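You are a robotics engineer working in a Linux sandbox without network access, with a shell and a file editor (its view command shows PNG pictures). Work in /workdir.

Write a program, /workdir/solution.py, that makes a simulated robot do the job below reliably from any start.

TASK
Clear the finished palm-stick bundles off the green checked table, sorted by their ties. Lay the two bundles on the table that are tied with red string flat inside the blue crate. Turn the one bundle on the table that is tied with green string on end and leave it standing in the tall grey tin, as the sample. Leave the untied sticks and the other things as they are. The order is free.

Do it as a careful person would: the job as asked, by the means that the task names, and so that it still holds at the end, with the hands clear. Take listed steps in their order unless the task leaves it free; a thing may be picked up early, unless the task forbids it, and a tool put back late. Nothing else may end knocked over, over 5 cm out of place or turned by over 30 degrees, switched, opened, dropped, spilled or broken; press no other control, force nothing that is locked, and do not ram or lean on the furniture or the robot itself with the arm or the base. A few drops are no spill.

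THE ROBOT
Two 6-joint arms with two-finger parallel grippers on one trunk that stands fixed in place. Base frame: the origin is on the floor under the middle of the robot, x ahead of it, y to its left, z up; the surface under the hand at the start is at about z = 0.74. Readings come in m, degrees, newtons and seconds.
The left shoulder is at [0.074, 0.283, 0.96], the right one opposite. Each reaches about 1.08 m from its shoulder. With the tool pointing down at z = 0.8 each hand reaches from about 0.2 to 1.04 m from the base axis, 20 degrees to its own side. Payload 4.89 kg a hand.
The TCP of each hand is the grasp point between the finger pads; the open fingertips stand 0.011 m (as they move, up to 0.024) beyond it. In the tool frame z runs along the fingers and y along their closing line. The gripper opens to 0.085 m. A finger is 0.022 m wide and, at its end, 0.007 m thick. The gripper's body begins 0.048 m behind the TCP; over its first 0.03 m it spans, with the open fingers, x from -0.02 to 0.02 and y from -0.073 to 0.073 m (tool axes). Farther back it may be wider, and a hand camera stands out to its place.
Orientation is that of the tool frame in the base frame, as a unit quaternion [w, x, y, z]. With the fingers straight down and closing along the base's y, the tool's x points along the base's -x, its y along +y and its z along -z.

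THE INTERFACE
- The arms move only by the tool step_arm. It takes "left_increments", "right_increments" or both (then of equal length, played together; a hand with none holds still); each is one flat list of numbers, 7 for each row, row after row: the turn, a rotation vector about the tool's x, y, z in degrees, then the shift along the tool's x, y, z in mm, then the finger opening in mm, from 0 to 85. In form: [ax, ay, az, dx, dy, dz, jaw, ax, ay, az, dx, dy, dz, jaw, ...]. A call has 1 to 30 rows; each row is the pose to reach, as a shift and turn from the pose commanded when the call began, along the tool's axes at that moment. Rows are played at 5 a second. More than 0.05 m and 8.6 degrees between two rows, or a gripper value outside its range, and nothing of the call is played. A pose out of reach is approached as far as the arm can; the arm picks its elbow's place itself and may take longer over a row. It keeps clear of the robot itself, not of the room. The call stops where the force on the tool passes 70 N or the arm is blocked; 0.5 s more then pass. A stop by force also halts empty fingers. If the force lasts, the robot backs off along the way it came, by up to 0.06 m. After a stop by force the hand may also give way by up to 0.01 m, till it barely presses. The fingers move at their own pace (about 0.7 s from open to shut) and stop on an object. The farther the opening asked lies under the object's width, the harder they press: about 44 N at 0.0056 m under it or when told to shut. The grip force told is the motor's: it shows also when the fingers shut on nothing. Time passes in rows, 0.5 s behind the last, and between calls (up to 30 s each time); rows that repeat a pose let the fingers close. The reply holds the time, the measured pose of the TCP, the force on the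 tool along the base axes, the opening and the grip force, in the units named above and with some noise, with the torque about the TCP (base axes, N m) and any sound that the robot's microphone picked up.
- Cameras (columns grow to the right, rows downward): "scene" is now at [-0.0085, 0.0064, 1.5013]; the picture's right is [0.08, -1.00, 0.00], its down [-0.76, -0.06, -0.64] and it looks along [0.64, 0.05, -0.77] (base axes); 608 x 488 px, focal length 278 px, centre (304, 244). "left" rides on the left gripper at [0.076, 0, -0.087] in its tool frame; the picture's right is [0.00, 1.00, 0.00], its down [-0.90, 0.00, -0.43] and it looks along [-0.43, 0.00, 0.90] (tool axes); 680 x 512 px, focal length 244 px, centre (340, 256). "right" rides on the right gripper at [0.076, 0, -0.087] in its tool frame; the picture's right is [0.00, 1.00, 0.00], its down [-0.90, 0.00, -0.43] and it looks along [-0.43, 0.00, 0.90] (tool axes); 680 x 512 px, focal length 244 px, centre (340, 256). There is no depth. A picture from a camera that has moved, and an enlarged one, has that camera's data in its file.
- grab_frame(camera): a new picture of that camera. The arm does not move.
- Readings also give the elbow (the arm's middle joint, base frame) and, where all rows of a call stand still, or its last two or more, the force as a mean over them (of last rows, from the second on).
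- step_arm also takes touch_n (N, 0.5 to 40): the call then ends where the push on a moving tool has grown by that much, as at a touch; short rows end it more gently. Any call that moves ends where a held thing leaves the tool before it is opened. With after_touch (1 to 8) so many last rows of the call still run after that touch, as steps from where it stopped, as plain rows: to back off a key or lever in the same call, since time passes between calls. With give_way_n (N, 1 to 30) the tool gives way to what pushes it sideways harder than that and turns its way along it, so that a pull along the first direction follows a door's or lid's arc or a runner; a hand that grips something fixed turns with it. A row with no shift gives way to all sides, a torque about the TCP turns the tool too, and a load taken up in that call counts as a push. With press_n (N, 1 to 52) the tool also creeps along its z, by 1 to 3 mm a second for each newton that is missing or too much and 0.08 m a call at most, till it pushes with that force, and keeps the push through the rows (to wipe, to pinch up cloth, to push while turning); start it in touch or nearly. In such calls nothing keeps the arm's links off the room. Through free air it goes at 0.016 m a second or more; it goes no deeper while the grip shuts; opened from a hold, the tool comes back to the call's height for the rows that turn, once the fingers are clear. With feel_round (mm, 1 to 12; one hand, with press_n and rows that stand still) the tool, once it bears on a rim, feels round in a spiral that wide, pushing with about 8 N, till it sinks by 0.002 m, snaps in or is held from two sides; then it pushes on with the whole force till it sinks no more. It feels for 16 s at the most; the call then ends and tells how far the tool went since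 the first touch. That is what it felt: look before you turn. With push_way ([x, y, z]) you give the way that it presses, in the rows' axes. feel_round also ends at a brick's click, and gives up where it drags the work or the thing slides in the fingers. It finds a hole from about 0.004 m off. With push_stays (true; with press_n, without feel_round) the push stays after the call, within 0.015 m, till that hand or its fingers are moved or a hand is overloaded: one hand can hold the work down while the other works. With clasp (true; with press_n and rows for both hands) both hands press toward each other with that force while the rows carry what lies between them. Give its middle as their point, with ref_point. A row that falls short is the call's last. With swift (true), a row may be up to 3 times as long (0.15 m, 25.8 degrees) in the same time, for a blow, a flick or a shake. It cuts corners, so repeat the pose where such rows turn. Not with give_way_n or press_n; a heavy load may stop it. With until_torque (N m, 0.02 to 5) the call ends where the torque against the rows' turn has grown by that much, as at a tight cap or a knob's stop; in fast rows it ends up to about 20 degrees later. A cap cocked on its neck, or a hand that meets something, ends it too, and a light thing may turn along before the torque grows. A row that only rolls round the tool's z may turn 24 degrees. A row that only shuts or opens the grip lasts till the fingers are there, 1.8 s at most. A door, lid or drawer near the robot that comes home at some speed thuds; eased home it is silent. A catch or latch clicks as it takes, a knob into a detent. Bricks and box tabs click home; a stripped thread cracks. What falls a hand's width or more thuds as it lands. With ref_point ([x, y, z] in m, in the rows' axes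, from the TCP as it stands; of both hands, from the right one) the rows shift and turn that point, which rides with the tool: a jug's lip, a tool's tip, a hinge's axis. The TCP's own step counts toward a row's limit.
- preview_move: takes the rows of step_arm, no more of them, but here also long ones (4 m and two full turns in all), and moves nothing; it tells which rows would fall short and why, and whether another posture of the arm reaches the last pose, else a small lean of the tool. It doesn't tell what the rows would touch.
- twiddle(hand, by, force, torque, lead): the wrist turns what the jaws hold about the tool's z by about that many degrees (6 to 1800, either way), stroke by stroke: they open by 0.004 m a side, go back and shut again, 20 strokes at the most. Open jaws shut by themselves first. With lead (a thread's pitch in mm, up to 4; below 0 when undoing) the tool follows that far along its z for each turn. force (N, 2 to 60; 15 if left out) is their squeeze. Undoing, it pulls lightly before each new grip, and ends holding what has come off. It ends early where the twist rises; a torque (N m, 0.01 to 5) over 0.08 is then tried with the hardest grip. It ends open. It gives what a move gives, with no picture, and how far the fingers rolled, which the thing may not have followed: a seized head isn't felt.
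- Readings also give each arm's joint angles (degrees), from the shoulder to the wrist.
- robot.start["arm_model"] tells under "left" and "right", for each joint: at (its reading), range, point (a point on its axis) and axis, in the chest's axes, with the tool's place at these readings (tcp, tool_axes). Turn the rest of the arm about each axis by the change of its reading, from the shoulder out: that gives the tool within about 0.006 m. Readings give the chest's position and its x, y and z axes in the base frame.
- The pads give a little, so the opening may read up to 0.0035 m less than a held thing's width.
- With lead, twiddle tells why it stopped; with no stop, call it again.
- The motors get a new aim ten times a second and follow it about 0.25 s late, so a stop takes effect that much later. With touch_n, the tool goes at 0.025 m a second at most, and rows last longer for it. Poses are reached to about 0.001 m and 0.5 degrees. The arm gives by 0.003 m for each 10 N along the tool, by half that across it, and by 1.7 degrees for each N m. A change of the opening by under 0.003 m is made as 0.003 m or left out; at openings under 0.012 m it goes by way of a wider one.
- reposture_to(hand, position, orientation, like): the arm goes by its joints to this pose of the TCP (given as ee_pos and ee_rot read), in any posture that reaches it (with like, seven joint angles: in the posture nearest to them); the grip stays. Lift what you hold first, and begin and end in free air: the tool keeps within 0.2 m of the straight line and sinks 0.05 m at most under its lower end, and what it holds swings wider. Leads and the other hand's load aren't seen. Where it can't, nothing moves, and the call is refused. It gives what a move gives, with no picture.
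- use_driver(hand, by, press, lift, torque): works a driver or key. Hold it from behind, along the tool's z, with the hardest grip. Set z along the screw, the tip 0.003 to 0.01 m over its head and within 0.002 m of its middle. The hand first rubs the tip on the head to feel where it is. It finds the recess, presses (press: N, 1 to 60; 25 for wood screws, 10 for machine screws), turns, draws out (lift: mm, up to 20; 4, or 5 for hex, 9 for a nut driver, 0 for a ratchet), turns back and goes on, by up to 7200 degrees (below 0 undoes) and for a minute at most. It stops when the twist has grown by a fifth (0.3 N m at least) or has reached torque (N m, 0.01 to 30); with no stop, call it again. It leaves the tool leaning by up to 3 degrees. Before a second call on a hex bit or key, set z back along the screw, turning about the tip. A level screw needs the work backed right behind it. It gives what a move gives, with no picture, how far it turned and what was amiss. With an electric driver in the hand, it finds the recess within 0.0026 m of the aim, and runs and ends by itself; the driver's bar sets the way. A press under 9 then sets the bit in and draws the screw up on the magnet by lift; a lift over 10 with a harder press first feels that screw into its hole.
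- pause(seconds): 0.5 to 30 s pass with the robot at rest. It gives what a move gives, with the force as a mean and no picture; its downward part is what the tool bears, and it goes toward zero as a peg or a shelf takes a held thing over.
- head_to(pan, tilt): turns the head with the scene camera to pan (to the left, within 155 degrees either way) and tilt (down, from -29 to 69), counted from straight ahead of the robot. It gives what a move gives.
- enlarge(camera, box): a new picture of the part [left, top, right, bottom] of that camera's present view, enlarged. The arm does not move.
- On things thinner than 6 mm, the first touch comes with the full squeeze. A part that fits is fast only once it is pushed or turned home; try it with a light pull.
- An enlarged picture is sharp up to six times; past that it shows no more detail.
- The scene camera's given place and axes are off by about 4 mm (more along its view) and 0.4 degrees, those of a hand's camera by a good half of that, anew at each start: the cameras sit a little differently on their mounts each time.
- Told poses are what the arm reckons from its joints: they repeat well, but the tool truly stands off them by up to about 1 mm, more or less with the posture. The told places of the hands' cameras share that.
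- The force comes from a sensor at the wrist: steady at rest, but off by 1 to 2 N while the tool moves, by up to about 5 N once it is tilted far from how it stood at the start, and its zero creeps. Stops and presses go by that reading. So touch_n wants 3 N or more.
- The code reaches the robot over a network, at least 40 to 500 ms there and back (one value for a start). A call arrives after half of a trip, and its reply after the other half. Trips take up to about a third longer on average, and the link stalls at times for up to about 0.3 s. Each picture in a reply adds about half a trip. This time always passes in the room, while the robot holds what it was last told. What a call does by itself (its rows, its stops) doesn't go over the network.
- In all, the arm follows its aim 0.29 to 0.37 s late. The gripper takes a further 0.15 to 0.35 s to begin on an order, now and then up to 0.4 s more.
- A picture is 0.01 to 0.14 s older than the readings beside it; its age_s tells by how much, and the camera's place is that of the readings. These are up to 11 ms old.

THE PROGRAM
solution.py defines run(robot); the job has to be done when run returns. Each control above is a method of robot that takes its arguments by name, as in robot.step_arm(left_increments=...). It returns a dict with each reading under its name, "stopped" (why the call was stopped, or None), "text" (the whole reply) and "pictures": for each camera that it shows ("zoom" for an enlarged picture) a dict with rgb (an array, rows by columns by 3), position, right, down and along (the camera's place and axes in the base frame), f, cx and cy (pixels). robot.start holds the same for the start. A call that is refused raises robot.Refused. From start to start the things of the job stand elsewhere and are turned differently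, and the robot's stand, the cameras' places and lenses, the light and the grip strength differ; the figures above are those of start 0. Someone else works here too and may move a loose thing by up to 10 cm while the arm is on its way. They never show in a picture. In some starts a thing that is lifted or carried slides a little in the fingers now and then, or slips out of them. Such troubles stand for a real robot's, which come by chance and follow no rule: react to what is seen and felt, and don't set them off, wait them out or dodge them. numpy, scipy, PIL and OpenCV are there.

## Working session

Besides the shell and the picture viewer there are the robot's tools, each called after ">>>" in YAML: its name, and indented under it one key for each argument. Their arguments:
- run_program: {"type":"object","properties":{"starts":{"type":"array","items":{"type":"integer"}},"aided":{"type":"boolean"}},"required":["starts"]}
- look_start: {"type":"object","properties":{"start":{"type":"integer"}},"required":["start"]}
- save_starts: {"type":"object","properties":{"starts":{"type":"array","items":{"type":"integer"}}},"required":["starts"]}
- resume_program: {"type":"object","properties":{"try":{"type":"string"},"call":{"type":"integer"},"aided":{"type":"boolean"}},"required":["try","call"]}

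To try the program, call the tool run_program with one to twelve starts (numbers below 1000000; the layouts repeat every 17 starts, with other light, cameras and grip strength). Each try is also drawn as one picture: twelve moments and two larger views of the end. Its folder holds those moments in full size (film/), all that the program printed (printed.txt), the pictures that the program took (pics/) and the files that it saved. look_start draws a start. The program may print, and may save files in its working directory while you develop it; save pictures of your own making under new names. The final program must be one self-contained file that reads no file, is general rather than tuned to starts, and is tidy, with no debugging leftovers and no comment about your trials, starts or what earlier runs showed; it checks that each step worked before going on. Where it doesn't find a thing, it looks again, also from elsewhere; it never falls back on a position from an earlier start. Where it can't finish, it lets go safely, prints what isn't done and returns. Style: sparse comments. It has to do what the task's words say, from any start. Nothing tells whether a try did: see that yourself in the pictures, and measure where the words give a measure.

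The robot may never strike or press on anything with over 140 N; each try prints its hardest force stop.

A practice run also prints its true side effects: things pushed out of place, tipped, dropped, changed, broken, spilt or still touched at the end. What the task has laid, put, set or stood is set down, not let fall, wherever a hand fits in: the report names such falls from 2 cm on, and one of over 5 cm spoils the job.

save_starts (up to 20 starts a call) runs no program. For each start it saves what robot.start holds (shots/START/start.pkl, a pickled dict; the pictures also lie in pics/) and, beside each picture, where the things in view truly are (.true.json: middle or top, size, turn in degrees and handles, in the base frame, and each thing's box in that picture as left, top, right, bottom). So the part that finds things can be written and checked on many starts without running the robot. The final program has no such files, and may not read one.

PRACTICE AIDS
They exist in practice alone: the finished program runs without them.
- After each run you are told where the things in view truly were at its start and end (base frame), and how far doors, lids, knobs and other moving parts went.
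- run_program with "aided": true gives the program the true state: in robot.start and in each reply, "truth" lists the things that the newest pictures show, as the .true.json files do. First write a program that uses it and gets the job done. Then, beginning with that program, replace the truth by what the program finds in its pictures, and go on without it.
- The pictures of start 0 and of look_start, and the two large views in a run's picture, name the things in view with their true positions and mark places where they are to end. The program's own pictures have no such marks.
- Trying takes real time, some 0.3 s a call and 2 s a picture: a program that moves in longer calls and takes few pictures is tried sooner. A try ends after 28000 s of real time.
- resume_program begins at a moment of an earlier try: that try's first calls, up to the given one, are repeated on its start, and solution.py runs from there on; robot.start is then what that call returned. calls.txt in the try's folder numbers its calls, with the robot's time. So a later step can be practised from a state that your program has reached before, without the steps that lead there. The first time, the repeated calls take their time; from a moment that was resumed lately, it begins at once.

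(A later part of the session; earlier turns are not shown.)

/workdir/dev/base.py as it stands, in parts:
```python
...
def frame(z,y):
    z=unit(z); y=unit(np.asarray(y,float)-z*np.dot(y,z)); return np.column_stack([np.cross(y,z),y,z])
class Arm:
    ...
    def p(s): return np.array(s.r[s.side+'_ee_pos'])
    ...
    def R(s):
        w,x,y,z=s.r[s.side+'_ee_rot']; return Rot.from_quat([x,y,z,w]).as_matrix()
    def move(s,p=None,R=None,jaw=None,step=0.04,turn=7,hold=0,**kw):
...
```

View /workdir/dev/m1.png

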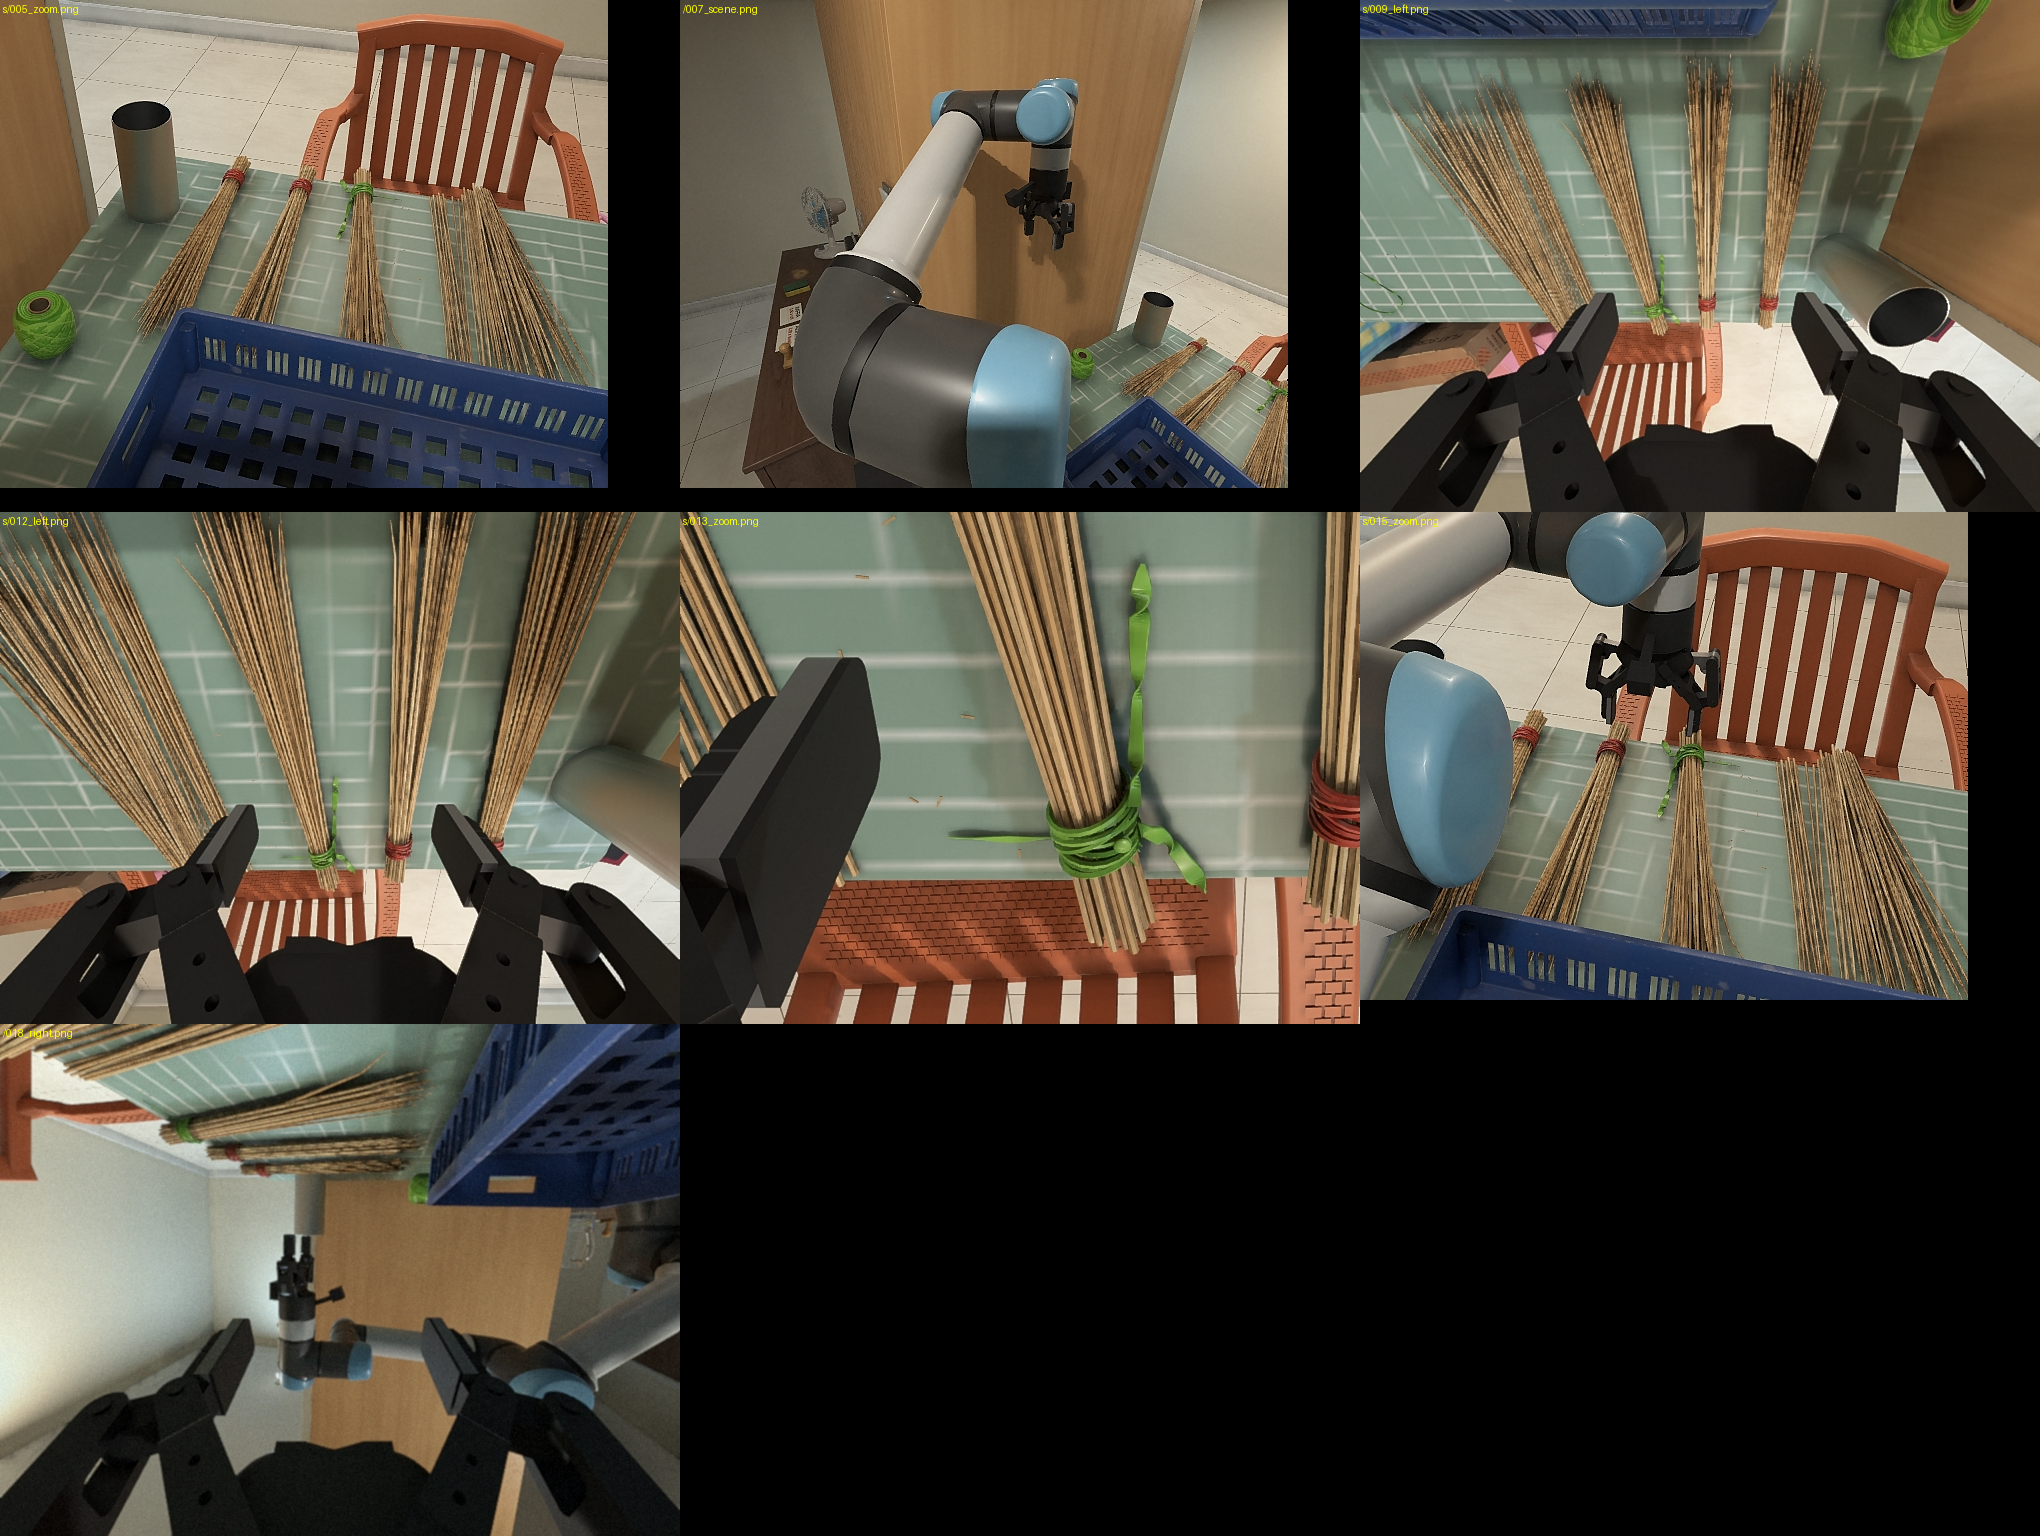

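View /workdir/runs/003_start0/film.png

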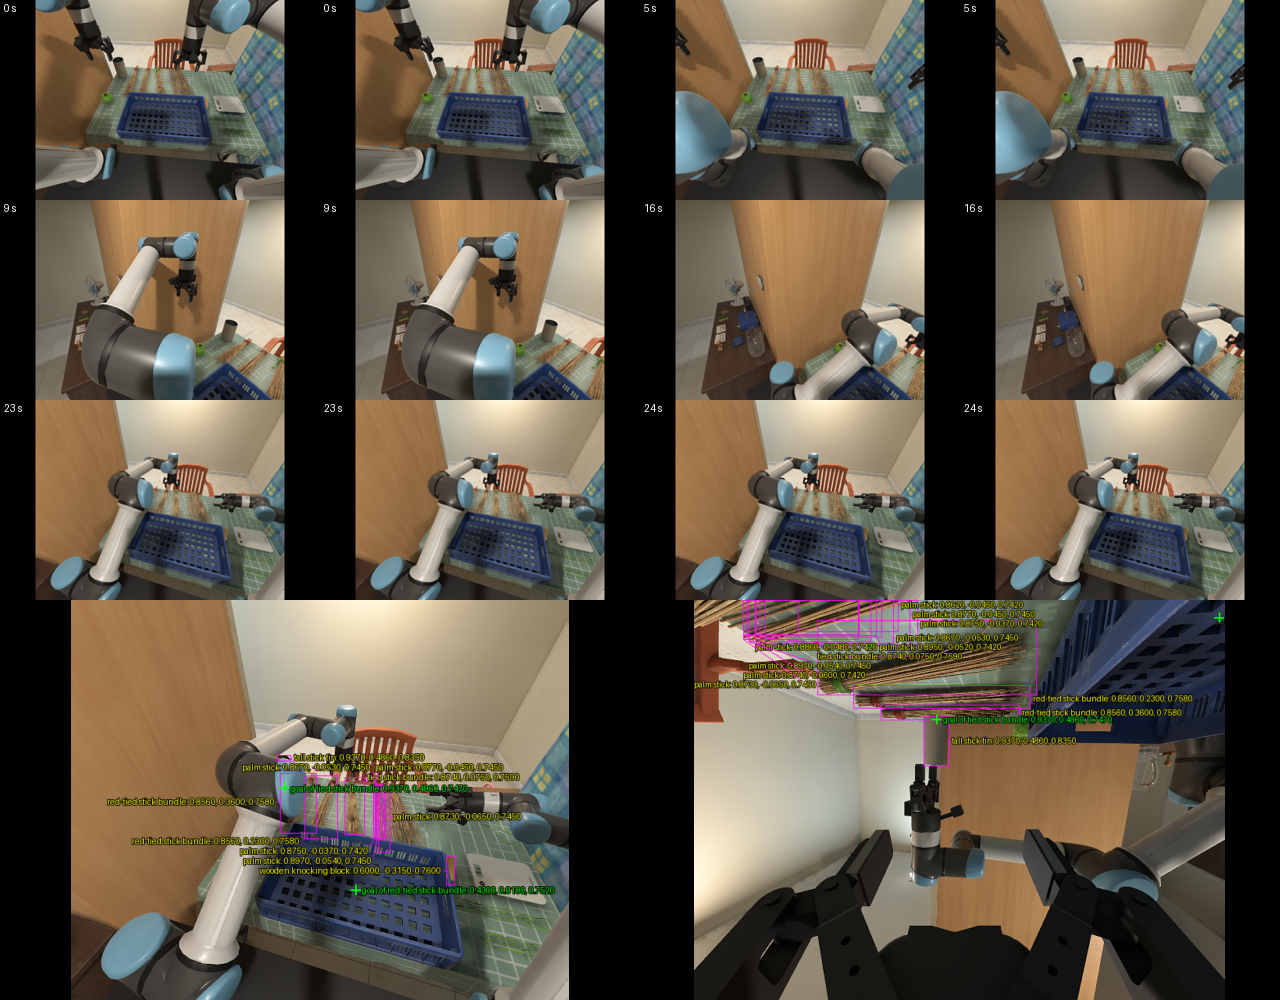

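```bash
cd /workdir; cat > dev/cam.py <<'E'
import json, numpy as np, cv2
from PIL import Image
def load(p):
    d=json.load(open(p[:-4]+'.json')); d={k:(np.array(v) if isinstance(v,list) else v) for k,v in d.items()}
    d['rgb']=np.array(Image.open(p).convert('RGB')); return d
def ray(c,u,v):
    d=c['along']+c['right']*(u-c['cx'])/c['f']+c['down']*(v-c['cy'])/c['f']; return d/np.linalg.norm(d)
def proj(c,P):
    d=np.asarray(P)-c['position']; z=d@c['along']
    return c['cx']+c['f']*(d@c['right'])/z, c['cy']+c['f']*(d@c['down'])/z, z
def ortho(c,z,x0=0.5,x1=1.2,y0=-0.3,y1=0.6,res=0.001):
    xs=np.arange(x1,x0,-res); ys=np.arange(y1,y0,-res)
    X,Y=np.meshgrid(xs,ys,indexing='ij'); u,v,d=proj(c,np.stack([X,Y,X*0+z],-1))
    u[d<0]=-9
    return cv2.remap(c['rgb'],(u-.5).astype('f4'),(v-.5).astype('f4'),cv2.INTER_LINEAR)
E
python3 -c "
import sys; sys.path.insert(0,'dev')
from cam import *
a=load('runs/003_start0/pics/007_scene.png'); b=load('runs/003_start0/pics/009_left.png'); c=load('runs/003_start0/pics/018_right.png')
def inter(p,d,q,e):
    t=np.linalg.solve(np.array([d[:2],-e[:2]]).T,(q-p)[:2]); return p+t[0]*d
print(inter(a['position'],ray(a,437,340),b['position'],ray(b,520,250)), inter(a['position'],ray(a,520,0),b['position'],ray(b,679,345)))
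print(inter(a['position'],ray(a,520,0),c['position'],ray(c,322,200)))
print(inter(a['position'],ray(a,205,100),c['position'],ray(c,566,230)))
o=ortho(b,0.758); Image.fromarray(o).save('dev/m1.png')
"
cat > dev/kin.py <<'E'
import numpy as np, pickle
from scipy.spatial.transform import Rotation as Rot
S=pickle.load(open('/workdir/shots/0/start.pkl','rb'))
def fk(side,q,full=False):
    m=S['arm_model'][side]; R=np.eye(3); t=np.zeros(3); pts=[];axs=[]
    for i in range(7):
        a=np.array(m['axis'][i]); p=np.array(m['point'][i])
        pts.append(R@p+t+[0,0,.96]); axs.append(R@a)
        if not a.any(): continue
        Ri=Rot.from_rotvec(a/np.linalg.norm(a)*np.radians(q[i]-m['at'][i])).as_matrix()
        t=t+R@(p-Ri@p); R=R@Ri
    P=R@np.array(m['tcp'])+t+[0,0,.96]; RR=R@np.array(m['tool_axes']).T
    return (P,RR,np.array(pts),np.array(axs)) if full else (P,RR)
def ik(side,p,R,q,it=40):
    q=np.array(q,float)
    for _ in range(it):
        P,RR,pts,axs=fk(side,q,True)
        e=np.r_[p-P,0.3*Rot.from_matrix(R@RR.T).as_rotvec()]
        if np.linalg.norm(e)<2e-4: break
        J=np.vstack([np.cross(axs,P-pts).T,0.3*axs.T])
        dq=J.T@np.linalg.solve(J@J.T+1e-4*np.eye(6),e)
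        q+=np.degrees(dq*min(1,0.2/abs(dq).max()))
    return q,np.linalg.norm(e)
E
python3 -c "
import sys; sys.path.insert(0,'dev')
from kin import *
print(fk('left',[9.7, 51.7, 0.0, 42.7, 94.2, 90.1, 9.3]))
print(fk('right',[-13.9, 26.0, 0.0, 105.5, 122.8, 16.8, -101.8]))
"
```

```text
[0.92618506 0.58914045 0.6462842 ] [0.93792786 0.61418637 1.81798282]
[0.92492433 0.60708956 1.81427357]
[0.08552665 0.64609869 1.5627454 ]
(array([0.8492002 , 0.14952087, 0.95099052]), array([[-0.99997198,  0.00693493, -0.00302629],
       [ 0.00692796,  0.99997397,  0.00230266],
       [ 0.0030424 ,  0.00228174, -0.99999279]]))
(array([ 0.69945154, -0.20148721,  0.99789284]), array([[-0.00936651, -0.98220537,  0.18757854],
       [-0.28907224,  0.18223599,  0.93980308],
       [-0.95726316, -0.04542049, -0.28563501]]))
```

View /workdir/dev/m1.png

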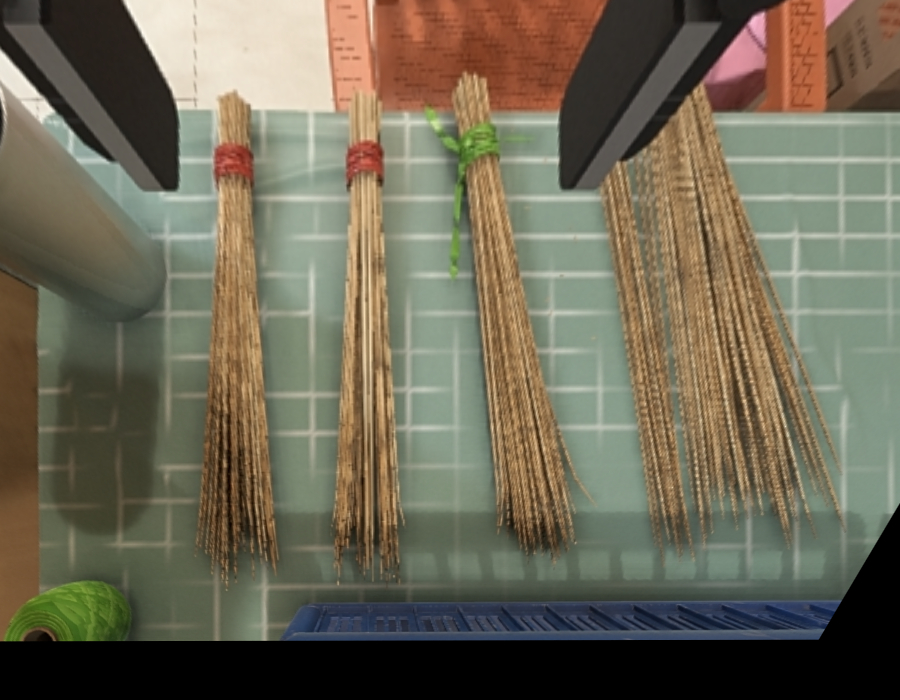

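```bash
cd /workdir; cat > dev/k1.py <<'E'
import sys; sys.path.insert(0,'dev')
from kin import *
np.set_printoptions(precision=2,suppress=True,linewidth=200)
def Rb(th,ph): return (Rot.from_euler('z',th,degrees=True)*Rot.from_euler('y',ph,degrees=True)).as_matrix()
def G(al,roll):
    a=np.radians(al); z=np.array([np.sin(a),0,-np.cos(a)]); y=np.array([0,roll,0.]); return np.column_stack([np.cross(y,z),y,z])
for roll,al in [(1,22),(-1,30)]:
  for g,tin in [((0.964,0.031),(0.998,0.46)),((0.864,0.031),(0.71,0.443))]:
   for psi in (30,50):
    q,e=ik('left',np.array([*g,0.765]),Rb(9,0)@G(al,roll),[10,50,0,45,100,90,10 if roll>0 else -160])
    print('roll',roll,'g',g,'tin',tin,'psi',psi); print('  grasp',q,round(e,3))
    W=[((*g,0.765),9,0),((*g,0.9),9,0),((0.8,0.2,0.95),-45,0),((0.8,0.2,1.0),-110,40),((0.8,0.25,1.05),psi-180,90),((0.8,0.25,1.2),psi-180,90),((*tin,1.2),psi-180,90),((*tin,0.97),psi-180,90)]
    for a,b in zip(W,W[1:]):
        for t in np.linspace(0,1,12):
            p=np.array(a[0])*(1-t)+np.array(b[0])*t
            q,e=ik('left',p,Rb(a[1]*(1-t)+b[1]*t,a[2]*(1-t)+b[2]*t)@G(al,roll),q)
        P,R,pts,ax=fk('left',q,True)
        print('  ',b,q.round(),round(e,3),'el',pts[3],'w1',pts[4],'w2',pts[5])
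E
python3 dev/k1.py
```

```text
roll 1 g (0.964, 0.031) tin (0.998, 0.46) psi 30
  grasp [ 17.85  80.77   0.    19.92 120.51  99.74  25.14] 0.0
   ((0.964, 0.031, 0.9), 9, 0) [ 18.  77.   0.   8. 105. 100.  25.] 0.0 el [0.45 0.29 1.05] w1 [0.82 0.17 1.09] w2 [0.78 0.05 1.09]
   ((0.8, 0.2, 0.95), -45, 0) [  2.  33.   0.  83. 132.  75. -41.] 0.0 el [0.29 0.41 1.32] w1 [0.64 0.39 1.15] w2 [0.64 0.27 1.15]
   ((0.8, 0.2, 1.0), -110, 40) [ 12.  40.   0.  59. 101. 108. -98.] 0.0 el [0.32 0.36 1.29] w1 [0.7  0.27 1.23] w2 [0.68 0.15 1.23]
   ((0.8, 0.25, 1.05), -150, 90) [  15.   36.    0.   94.  190.  131. -160.] 0.0 el [0.3  0.35 1.3 ] w1 [0.59 0.27 1.05] w2 [0.56 0.15 1.05]
   ((0.8, 0.25, 1.2), -150, 90) [  15.   26.    0.   85.  171.  131. -160.] 0.0 el [0.24 0.37 1.34] w1 [0.59 0.27 1.2 ] w2 [0.56 0.15 1.2 ]
   ((0.998, 0.46, 1.2), -150, 90) [  -5.   46.    0.   52.  164.  113. -170.] 0.0 el [0.37 0.44 1.25] w1 [0.75 0.47 1.2 ] w2 [0.76 0.34 1.2 ]
   ((0.998, 0.46, 0.97), -150, 90) [  -5.   59.    0.   64.  188.  113. -170.] 0.0 el [0.42 0.44 1.18] w1 [0.75 0.47 0.97] w2 [0.76 0.34 0.97]
roll 1 g (0.964, 0.031) tin (0.998, 0.46) psi 50
  grasp [ 17.85  80.77   0.    19.92 120.51  99.74  25.14] 0.0
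   ((0.964, 0.031, 0.9), 9, 0) [ 18.  77.   0.   8. 105. 100.  25.] 0.0 el [0.45 0.29 1.05] w1 [0.82 0.17 1.09] w2 [0.78 0.05 1.09]
   ((0.8, 0.2, 0.95), -45, 0) [  2.  33.   0.  83. 132.  75. -41.] 0.0 el [0.29 0.41 1.32] w1 [0.64 0.39 1.15] w2 [0.64 0.27 1.15]
   ((0.8, 0.2, 1.0), -110, 40) [ 12.  40.   0.  59. 101. 108. -98.] 0.0 el [0.32 0.36 1.29] w1 [0.7  0.27 1.23] w2 [0.68 0.15 1.23]
   ((0.8, 0.25, 1.05), -130, 90) [  19.   40.    0.   83.  165.  150. -136.] 0.0 el [0.31 0.33 1.29] w1 [0.63 0.22 1.07] w2 [0.59 0.1  1.07]
   ((0.8, 0.25, 1.2), -130, 90) [  19.   31.    0.   73.  147.  150. -136.] 0.0 el [0.27 0.34 1.32] w1 [0.63 0.22 1.22] w2 [0.59 0.1  1.22]
   ((0.998, 0.46, 1.2), -130, 90) [  -0.   55.    0.   35.  148.  135. -156.] 0.0 el [0.41 0.41 1.2 ] w1 [0.8  0.41 1.21] w2 [0.8  0.29 1.21]
   ((0.998, 0.46, 0.97), -130, 90) [  -0.   65.    0.   50.  173.  135. -156.] 0.0 el [0.44 0.41 1.14] w1 [0.8  0.41 0.98] w2 [0.8  0.29 0.98]
roll 1 g (0.864, 0.031) tin (0.71, 0.443) psi 30
  grasp [ 20.03  62.64   0.    57.91 140.   100.47  27.23] 0.0
   ((0.864, 0.031, 0.9), 9, 0) [ 20.  54.   0.  54. 127. 100.  27.] 0.0 el [0.38 0.3  1.21] w1 [0.73 0.17 1.09] w2 [0.69 0.05 1.09]
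   ((0.8, 0.2, 0.95), -45, 0) [  2.  33.   0.  83. 132.  75. -41.] 0.0 el [0.29 0.41 1.32] w1 [0.64 0.39 1.15] w2 [0.64 0.27 1.15]
   ((0.8, 0.2, 1.0), -110, 40) [ 12.  40.   0.  59. 101. 108. -98.] 0.0 el [0.32 0.36 1.29] w1 [0.7  0.27 1.23] w2 [0.68 0.15 1.23]
   ((0.8, 0.25, 1.05), -150, 90) [  15.   36.    0.   94.  190.  131. -160.] 0.0 el [0.3  0.35 1.3 ] w1 [0.59 0.27 1.05] w2 [0.56 0.15 1.05]
   ((0.8, 0.25, 1.2), -150, 90) [  15.   26.    0.   85.  171.  131. -160.] 0.0 el [0.24 0.37 1.34] w1 [0.59 0.27 1.2 ] w2 [0.56 0.15 1.2 ]
   ((0.71, 0.443, 1.2), -150, 90) [  -6.    8.    0.  110.  184.  112. -170.] 0.0 el [0.12 0.42 1.38] w1 [0.46 0.45 1.2 ] w2 [0.48 0.33 1.2 ]
   ((0.71, 0.443, 0.97), -150, 90) [  -6.   32.    0.  121.  219.  112. -170.] 0.0 el [0.29 0.44 1.32] w1 [0.46 0.45 0.97] w2 [0.48 0.33 0.97]
roll 1 g (0.864, 0.031) tin (0.71, 0.443) psi 50
  grasp [ 20.03  62.64   0.    57.91 140.   100.47  27.23] 0.0
   ((0.864, 0.031, 0.9), 9, 0) [ 20.  54.   0.  54. 127. 100.  27.] 0.0 el [0.38 0.3  1.21] w1 [0.73 0.17 1.09] w2 [0.69 0.05 1.09]
   ((0.8, 0.2, 0.95), -45, 0) [  2.  33.   0.  83. 132.  75. -41.] 0.0 el [0.29 0.41 1.32] w1 [0.64 0.39 1.15] w2 [0.64 0.27 1.15]
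   ((0.8, 0.2, 1.0), -110, 40) [ 12.  40.   0.  59. 101. 108. -98.] 0.0 el [0.32 0.36 1.29] w1 [0.7  0.27 1.23] w2 [0.68 0.15 1.23]
   ((0.8, 0.25, 1.05), -130, 90) [  19.   40.    0.   83.  165.  150. -136.] 0.0 el [0.31 0.33 1.29] w1 [0.63 0.22 1.07] w2 [0.59 0.1  1.07]
   ((0.8, 0.25, 1.2), -130, 90) [  19.   31.    0.   73.  147.  150. -136.] 0.0 el [0.27 0.34 1.32] w1 [0.63 0.22 1.22] w2 [0.59 0.1  1.22]
   ((0.71, 0.443, 1.2), -130, 90) [   2.   14.    0.  101.  172.  137. -155.] 0.0 el [0.16 0.41 1.37] w1 [0.51 0.4  1.21] w2 [0.51 0.27 1.21]
   ((0.71, 0.443, 0.97), -130, 90) [   2.   35.    0.  112.  204.  137. -155.] 0.0 el [0.3  0.41 1.31] w1 [0.51 0.4  0.98] w2 [0.51 0.27 0.98]
roll -1 g (0.964, 0.031) tin (0.998, 0.46) psi 30
  grasp [  18.76   76.97    0.     31.9   135.92  103.47 -155.5 ] 0.0
   ((0.964, 0.031, 0.9), 9, 0) [  19.   69.    0.   29.  124.  103. -156.] 0.0 el [0.43 0.29 1.11] w1 [0.8  0.16 1.06] w2 [0.76 0.04 1.06]
   ((0.8, 0.2, 0.95), -45, 0) [   0.   32.    0.   89.  143.   69. -221.] 0.0 el [0.28 0.41 1.32] w1 [0.62 0.41 1.12] w2 [0.62 0.29 1.12]
   ((0.8, 0.2, 1.0), -110, 40) [  10.   40.    0.   58.  100.  100. -280.] 0.0 el [0.33 0.37 1.29] w1 [0.71 0.3  1.24] w2 [0.69 0.18 1.24]
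   ((0.8, 0.25, 1.05), -150, 90) [  14.   32.    0.   93.  177.  127. -334.] 0.0 el [0.28 0.36 1.32] w1 [0.59 0.28 1.09] w2 [0.56 0.16 1.09]
   ((0.8, 0.25, 1.2), -150, 90) [  14.   23.    0.   83.  157.  127. -334.] 0.0 el [0.22 0.37 1.35] w1 [0.59 0.28 1.24] w2 [0.56 0.16 1.24]
   ((0.998, 0.46, 1.2), -150, 90) [  -5.   45.    0.   48.  151.  111. -347.] 0.0 el [0.36 0.44 1.26] w1 [0.75 0.48 1.24] w2 [0.76 0.35 1.24]
   ((0.998, 0.46, 0.97), -150, 90) [  -5.   56.    0.   63.  177.  111. -347.] 0.0 el [0.41 0.45 1.2 ] w1 [0.75 0.48 1.01] w2 [0.76 0.35 1.01]
roll -1 g (0.964, 0.031) tin (0.998, 0.46) psi 50
  grasp [  18.76   76.97    0.     31.9   135.92  103.47 -155.5 ] 0.0
   ((0.964, 0.031, 0.9), 9, 0) [  19.   69.    0.   29.  124.  103. -156.] 0.0 el [0.43 0.29 1.11] w1 [0.8  0.16 1.06] w2 [0.76 0.04 1.06]
   ((0.8, 0.2, 0.95), -45, 0) [   0.   32.    0.   89.  143.   69. -221.] 0.0 el [0.28 0.41 1.32] w1 [0.62 0.41 1.12] w2 [0.62 0.29 1.12]
   ((0.8, 0.2, 1.0), -110, 40) [  10.   40.    0.   58.  100.  100. -280.] 0.0 el [0.33 0.37 1.29] w1 [0.71 0.3  1.24] w2 [0.69 0.18 1.24]
   ((0.8, 0.25, 1.05), -130, 90) [  17.   36.    0.   83.  152.  143. -310.] 0.0 el [0.3  0.34 1.3 ] w1 [0.62 0.24 1.12] w2 [0.59 0.11 1.12]
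   ((0.8, 0.25, 1.2), -130, 90) [  17.   29.    0.   71.  133.  143. -310.] 0.0 el [0.26 0.35 1.33] w1 [0.62 0.24 1.27] w2 [0.59 0.11 1.27]
   ((0.998, 0.46, 1.2), -130, 90) [  -1.   54.    0.   30.  133.  131. -330.] 0.0 el [0.4  0.42 1.21] w1 [0.8  0.43 1.25] w2 [0.8  0.3  1.25]
   ((0.998, 0.46, 0.97), -130, 90) [  -1.   61.    0.   51.  161.  131. -330.] 0.0 el [0.43 0.42 1.16] w1 [0.8  0.43 1.02] w2 [0.8  0.3  1.02]
roll -1 g (0.864, 0.031) tin (0.71, 0.443) psi 30
  grasp [  21.11   62.38    0.     63.03  151.94  104.53 -153.33] 0.0
   ((0.864, 0.031, 0.9), 9, 0) [  21.   52.    0.   61.  140.  105. -153.] 0.0 el [0.37 0.29 1.22] w1 [0.71 0.16 1.06] w2 [0.66 0.04 1.06]
   ((0.8, 0.2, 0.95), -45, 0) [   0.   32.    0.   89.  143.   69. -221.] 0.0 el [0.28 0.41 1.32] w1 [0.62 0.41 1.12] w2 [0.62 0.29 1.12]
   ((0.8, 0.2, 1.0), -110, 40) [  10.   40.    0.   58.  100.  100. -280.] 0.0 el [0.33 0.37 1.29] w1 [0.71 0.3  1.24] w2 [0.69 0.18 1.24]
   ((0.8, 0.25, 1.05), -150, 90) [  14.   32.    0.   93.  177.  127. -334.] 0.0 el [0.28 0.36 1.32] w1 [0.59 0.28 1.09] w2 [0.56 0.16 1.09]
   ((0.8, 0.25, 1.2), -150, 90) [  14.   23.    0.   83.  157.  127. -334.] 0.0 el [0.22 0.37 1.35] w1 [0.59 0.28 1.24] w2 [0.56 0.16 1.24]
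   ((0.71, 0.443, 1.2), -150, 90) [  -6.    5.    0.  107.  170.  110. -348.] 0.0 el [0.1  0.42 1.38] w1 [0.46 0.46 1.24] w2 [0.48 0.33 1.24]
   ((0.71, 0.443, 0.97), -150, 90) [  -6.   27.    0.  121.  206.  110. -348.] 0.0 el [0.25 0.43 1.34] w1 [0.46 0.46 1.01] w2 [0.48 0.33 1.01]
roll -1 g (0.864, 0.031) tin (0.71, 0.443) psi 50
  grasp [  21.11   62.38    0.     63.03  151.94  104.53 -153.33] 0.0
   ((0.864, 0.031, 0.9), 9, 0) [  21.   52.    0.   61.  140.  105. -153.] 0.0 el [0.37 0.29 1.22] w1 [0.71 0.16 1.06] w2 [0.66 0.04 1.06]
   ((0.8, 0.2, 0.95), -45, 0) [   0.   32.    0.   89.  143.   69. -221.] 0.0 el [0.28 0.41 1.32] w1 [0.62 0.41 1.12] w2 [0.62 0.29 1.12]
   ((0.8, 0.2, 1.0), -110, 40) [  10.   40.    0.   58.  100.  100. -280.] 0.0 el [0.33 0.37 1.29] w1 [0.71 0.3  1.24] w2 [0.69 0.18 1.24]
   ((0.8, 0.25, 1.05), -130, 90) [  17.   36.    0.   83.  152.  143. -310.] 0.0 el [0.3  0.34 1.3 ] w1 [0.62 0.24 1.12] w2 [0.59 0.11 1.12]
   ((0.8, 0.25, 1.2), -130, 90) [  17.   29.    0.   71.  133.  143. -310.] 0.0 el [0.26 0.35 1.33] w1 [0.62 0.24 1.27] w2 [0.59 0.11 1.27]
   ((0.71, 0.443, 1.2), -130, 90) [   0.   11.    0.   99.  157.  132. -329.] 0.0 el [0.14 0.41 1.38] w1 [0.51 0.41 1.25] w2 [0.51 0.28 1.25]
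   ((0.71, 0.443, 0.97), -130, 90) [   0.   30.    0.  113.  191.  132. -329.] 0.0 el [0.27 0.41 1.33] w1 [0.51 0.41 1.02] w2 [0.51 0.28 1.02]
```

```bash
cd /workdir; cat dev/base.py > solution.py; cat >> solution.py <<'E'
def Rb(th,ph): return (Rot.from_euler('z',th,degrees=True)*Rot.from_euler('y',ph,degrees=True)).as_matrix()
def G(al):
    a=np.radians(al); return frame([np.sin(a),0,-np.cos(a)],[0,1,0])
def run(robot):
    L=Arm(robot,'left'); R=Arm(robot,'right')
    D=frame([0,0,-1],[0,1,0])
    T=robot.start['truth']
    if isinstance(T,dict): T=T['things']
    def rest(tag):
        r=robot.pause(seconds=1); print('REST',tag,r['left_ft_force'],r['left_wrist_torque'],r['left_opening'],r['left_gripper_force'])
    def truth(cam='scene'):
        r=robot.grab_frame(camera=cam)
        for t in r['truth']:
            if 'bundle' in t['name'] and 'crate' not in t['name'] or 'tin' in t['name'] or 'tail' in t['name']: print('    ',{k:v for k,v in t.items() if k!='box'})
    R.move([0.4,-0.5,1.2],D)
    robot.head_to(pan=15,tilt=42)
    reds=sorted([t for t in T if t['name'].startswith('red')],key=lambda t:t['centre'][1])
    green=[t for t in T if t['name'].startswith('tied')][0]
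    tin=np.array([t for t in T if 'tin' in t['name']][0]['centre'])
    crate=[t for t in T if t['name']=='crate'][0]['top']
    def grasp(t,al,off):
        th=t['yaw']-90; b=Rb(th,0)[:,0]
        g=np.array(t['centre'])+b*off; g[2]=0.768
        Rg=Rb(th,0)@G(al)
        L.move(g-Rg[:,2]*0.12,Rg,jaw=85); robot.grab_frame(camera='left'); rest('free')
        L.move(g-Rg[:,2]*0.02,Rg); L.move(g,Rg,touch_n=5); robot.grab_frame(camera='left')
        L.move(jaw=0,hold=2); rest('shut'); robot.grab_frame(camera='left')
        L.move(g+[-0.0,0,0.04],step=0.015); rest('lifted'); truth('left')
        return g,th
    for t,dx,off in zip(reds,(-0.055,0.055),(0.02,0.06)):
        g,th=grasp(t,15,off)
        L.move(g+[-0.04,0,0.15])
        c=np.array([crate[0]+dx,crate[1]-off,0.92])
        L.move(c,Rb(-90,0)@G(15)); rest('over'); truth('left')
        L.move(c+[0,0,-0.12]); L.move(c+[0,0,-0.16],touch_n=4); rest('down')
        L.move(jaw=75,hold=2); L.move(c+[0,0,0.05]); truth()
    g,th=grasp(green,22,0.04)
    L.move([0.8,0.2,0.93],Rb(-45,0)@G(22))
    L.move([0.8,0.2,1.0],Rb(-110,40)@G(22))
    L.move([0.8,0.25,1.05],Rb(-135,90)@G(22)); rest('up'); truth(); truth('left')
    R.move([0.75,-0.1,1.15],frame([0.2,1,-0.45],[1,0,0]))
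    L.move([0.8,0.25,1.19]); L.move([tin[0],tin[1],1.19]); truth(); truth('left'); truth('right')
    L.move([tin[0],tin[1],1.0],step=0.02); rest('in'); L.move([tin[0],tin[1],0.92],touch_n=4); rest('down'); truth('right')
    L.move(jaw=85,hold=3); truth('right')
    L.move(L.p-L.R[:,2]*0.12); rest('end'); truth('right'); truth('left'); truth()
E
```

```text
(no output)
```

>>> run_program:
  starts: [0]
  aided: true

```text
start 0: the program ran to its end; ended at 139 s after 82 calls; force stops 0; side effects: none; picture: runs/004_start0/film.png
truly, at the start (base frame, m): red-tied stick bundle middle [0.856, 0.23, 0.758], turned 90.0 degrees; crate top [0.43, 0.01, 0.752], turned 90.0 degrees; red-tied stick bundle middle [0.856, 0.36, 0.758], turned 90.0 degrees; tied stick bundle middle [0.874, 0.075, 0.759], turned 99.0 degrees; tall stick tin middle [0.937, 0.486, 0.835], turned -107.0 degrees; bundle crate middle [0.43, 0.01, 0.8], turned 90.0 degrees
truly, at the end (base frame, m): red-tied stick bundle middle [0.37, 0.015, 0.77], turned 1.0 degrees; crate top [0.415, 0.012, 0.752], turned 93.0 degrees; red-tied stick bundle middle [0.48, 0.015, 0.77], turned 1.0 degrees; tied stick bundle middle [0.937, 0.517, 0.979], turned -30.0 degrees; tall stick tin middle [0.927, 0.472, 0.835], turned -108.0 degrees; palm stick middle [0.894, -0.142, 0.754], turned 104.0 degrees; palm stick middle [0.862, -0.045, 0.742], turned 98.0 degrees; palm stick middle [0.867, -0.053, 0.745], turned 100.0 degrees; palm stick middle [0.873, -0.065, 0.745], turned 100.0 degrees; palm stick middle [0.887, -0.093, 0.745], turned 96.0 degrees; palm stick middle [0.874, -0.06, 0.742], turned 98.0 degrees; palm stick middle [0.877, -0.071, 0.742], turned 96.0 degrees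; palm stick middle [0.891, -0.147, 0.751], turned 102.0 degrees; palm stick middle [0.877, -0.045, 0.745], turned 99.0 degrees; palm stick middle [0.917, -0.128, 0.754], turned 103.0 degrees; palm stick middle [0.883, -0.077, 0.742], turned 96.0 degrees
truly, parts that move: bundle scale tare button slides from 0 (shut) to 2 (open) mm: -0 at the start, -0 to -0 on the way, -0 at the end
946, 0.459, 0.803], [0.971, 0.486, 0.747], [0.971, 0.486, 0.747]], 'top_z': 0.809}
left to [0.858 0.408 0.986] at [0.8574 0.4085 0.9868] stop None q [3.2, 46.0, 0.0, 86.3, 191.2, 133.7, -157.4] F [-0.5, -1.9, -2.5] T [0.29, -0.22, 0.11] op 0.0853 0.0 []
REST end [-0.3, -2.5, -3.1] [0.38, -0.28, 0.18] 0.0853 0.1
     {'name': 'red-tied stick bundle', 'centre': [0.37, 0.015, 0.77], 'size': [0.084, 0.483, 0.036], 'yaw': 1.0, 'tilt': 0, 'foot_top_z': [0.752, 0.788]}
     {'name': 'red-tied stick bundle', 'centre': [0.48, 0.015, 0.77], 'size': [0.084, 0.483, 0.036], 'yaw': 1.0, 'tilt': 0, 'foot_top_z': [0.752, 0.788]}
     {'name': 'tied stick bundle', 'centre': [0.937, 0.517, 0.979], 'size': [0.11, 0.483, 0.038], 'yaw': -30.0, 'tilt': 72, 'foot_top_z': [0.742, 1.216]}
     {'name': 'tall stick tin', 'centre': [0.927, 0.472, 0.835], 'size': [0.1, 0.1, 0.19], 'yaw': -108.0, 'tilt': 0, 'foot_top_z': [0.74, 0.93]}
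     {'name': 'raffia tail', 'centre': [0.943, 0.442, 0.777], 'corners': [[0.914, 0.437, 0.746], [0.914, 0.437, 0.746], [0.954, 0.441, 0.773], [0.954, 0.444, 0.791]], 'top_z': 0.824}
     {'name': 'raffia tail', 'centre': [0.948, 0.456, 0.775], 'corners': [[0.937, 0.447, 0.808], [0.938, 0.447, 0.802], [0.962, 0.475, 0.747], [0.962, 0.475, 0.747]], 'top_z': 0.808}
     {'name': 'red-tied stick bundle', 'centre': [0.37, 0.015, 0.77], 'size': [0.084, 0.483, 0.036], 'yaw': 1.0, 'tilt': 0, 'foot_top_z': [0.752, 0.788]}
     {'name': 'red-tied stick bundle', 'centre': [0.48, 0.015, 0.77], 'size': [0.084, 0.483, 0.036], 'yaw': 1.0, 'tilt': 0, 'foot_top_z': [0.752, 0.788]}
     {'name': 'tied stick bundle', 'centre': [0.937, 0.517, 0.979], 'size': [0.11, 0.483, 0.038], 'yaw': -30.0, 'tilt': 72, 'foot_top_z': [0.742, 1.216]}
     {'name': 'tall stick tin', 'centre': [0.927, 0.472, 0.835], 'size': [0.1, 0.1, 0.19], 'yaw': -108.0, 'tilt': 0, 'foot_top_z': [0.74, 0.93]}
     {'name': 'red-tied stick bundle', 'centre': [0.37, 0.015, 0.77], 'size': [0.084, 0.483, 0.036], 'yaw': 1.0, 'tilt': 0, 'foot_top_z': [0.752, 0.788]}
     {'name': 'red-tied stick bundle', 'centre': [0.48, 0.015, 0.77], 'size': [0.084, 0.483, 0.036], 'yaw': 1.0, 'tilt': 0, 'foot_top_z': [0.752, 0.788]}
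     {'name': 'tied stick bundle', 'centre': [0.937, 0.517, 0.979], 'size': [0.11, 0.483, 0.038], 'yaw': -30.0, 'tilt': 72, 'foot_top_z': [0.742, 1.216]}
     {'name': 'tall stick tin', 'centre': [0.927, 0.472, 0.835], 'size': [0.1, 0.1, 0.19], 'yaw': -108.0, 'tilt': 0, 'foot_top_z': [0.74, 0.93]}
```

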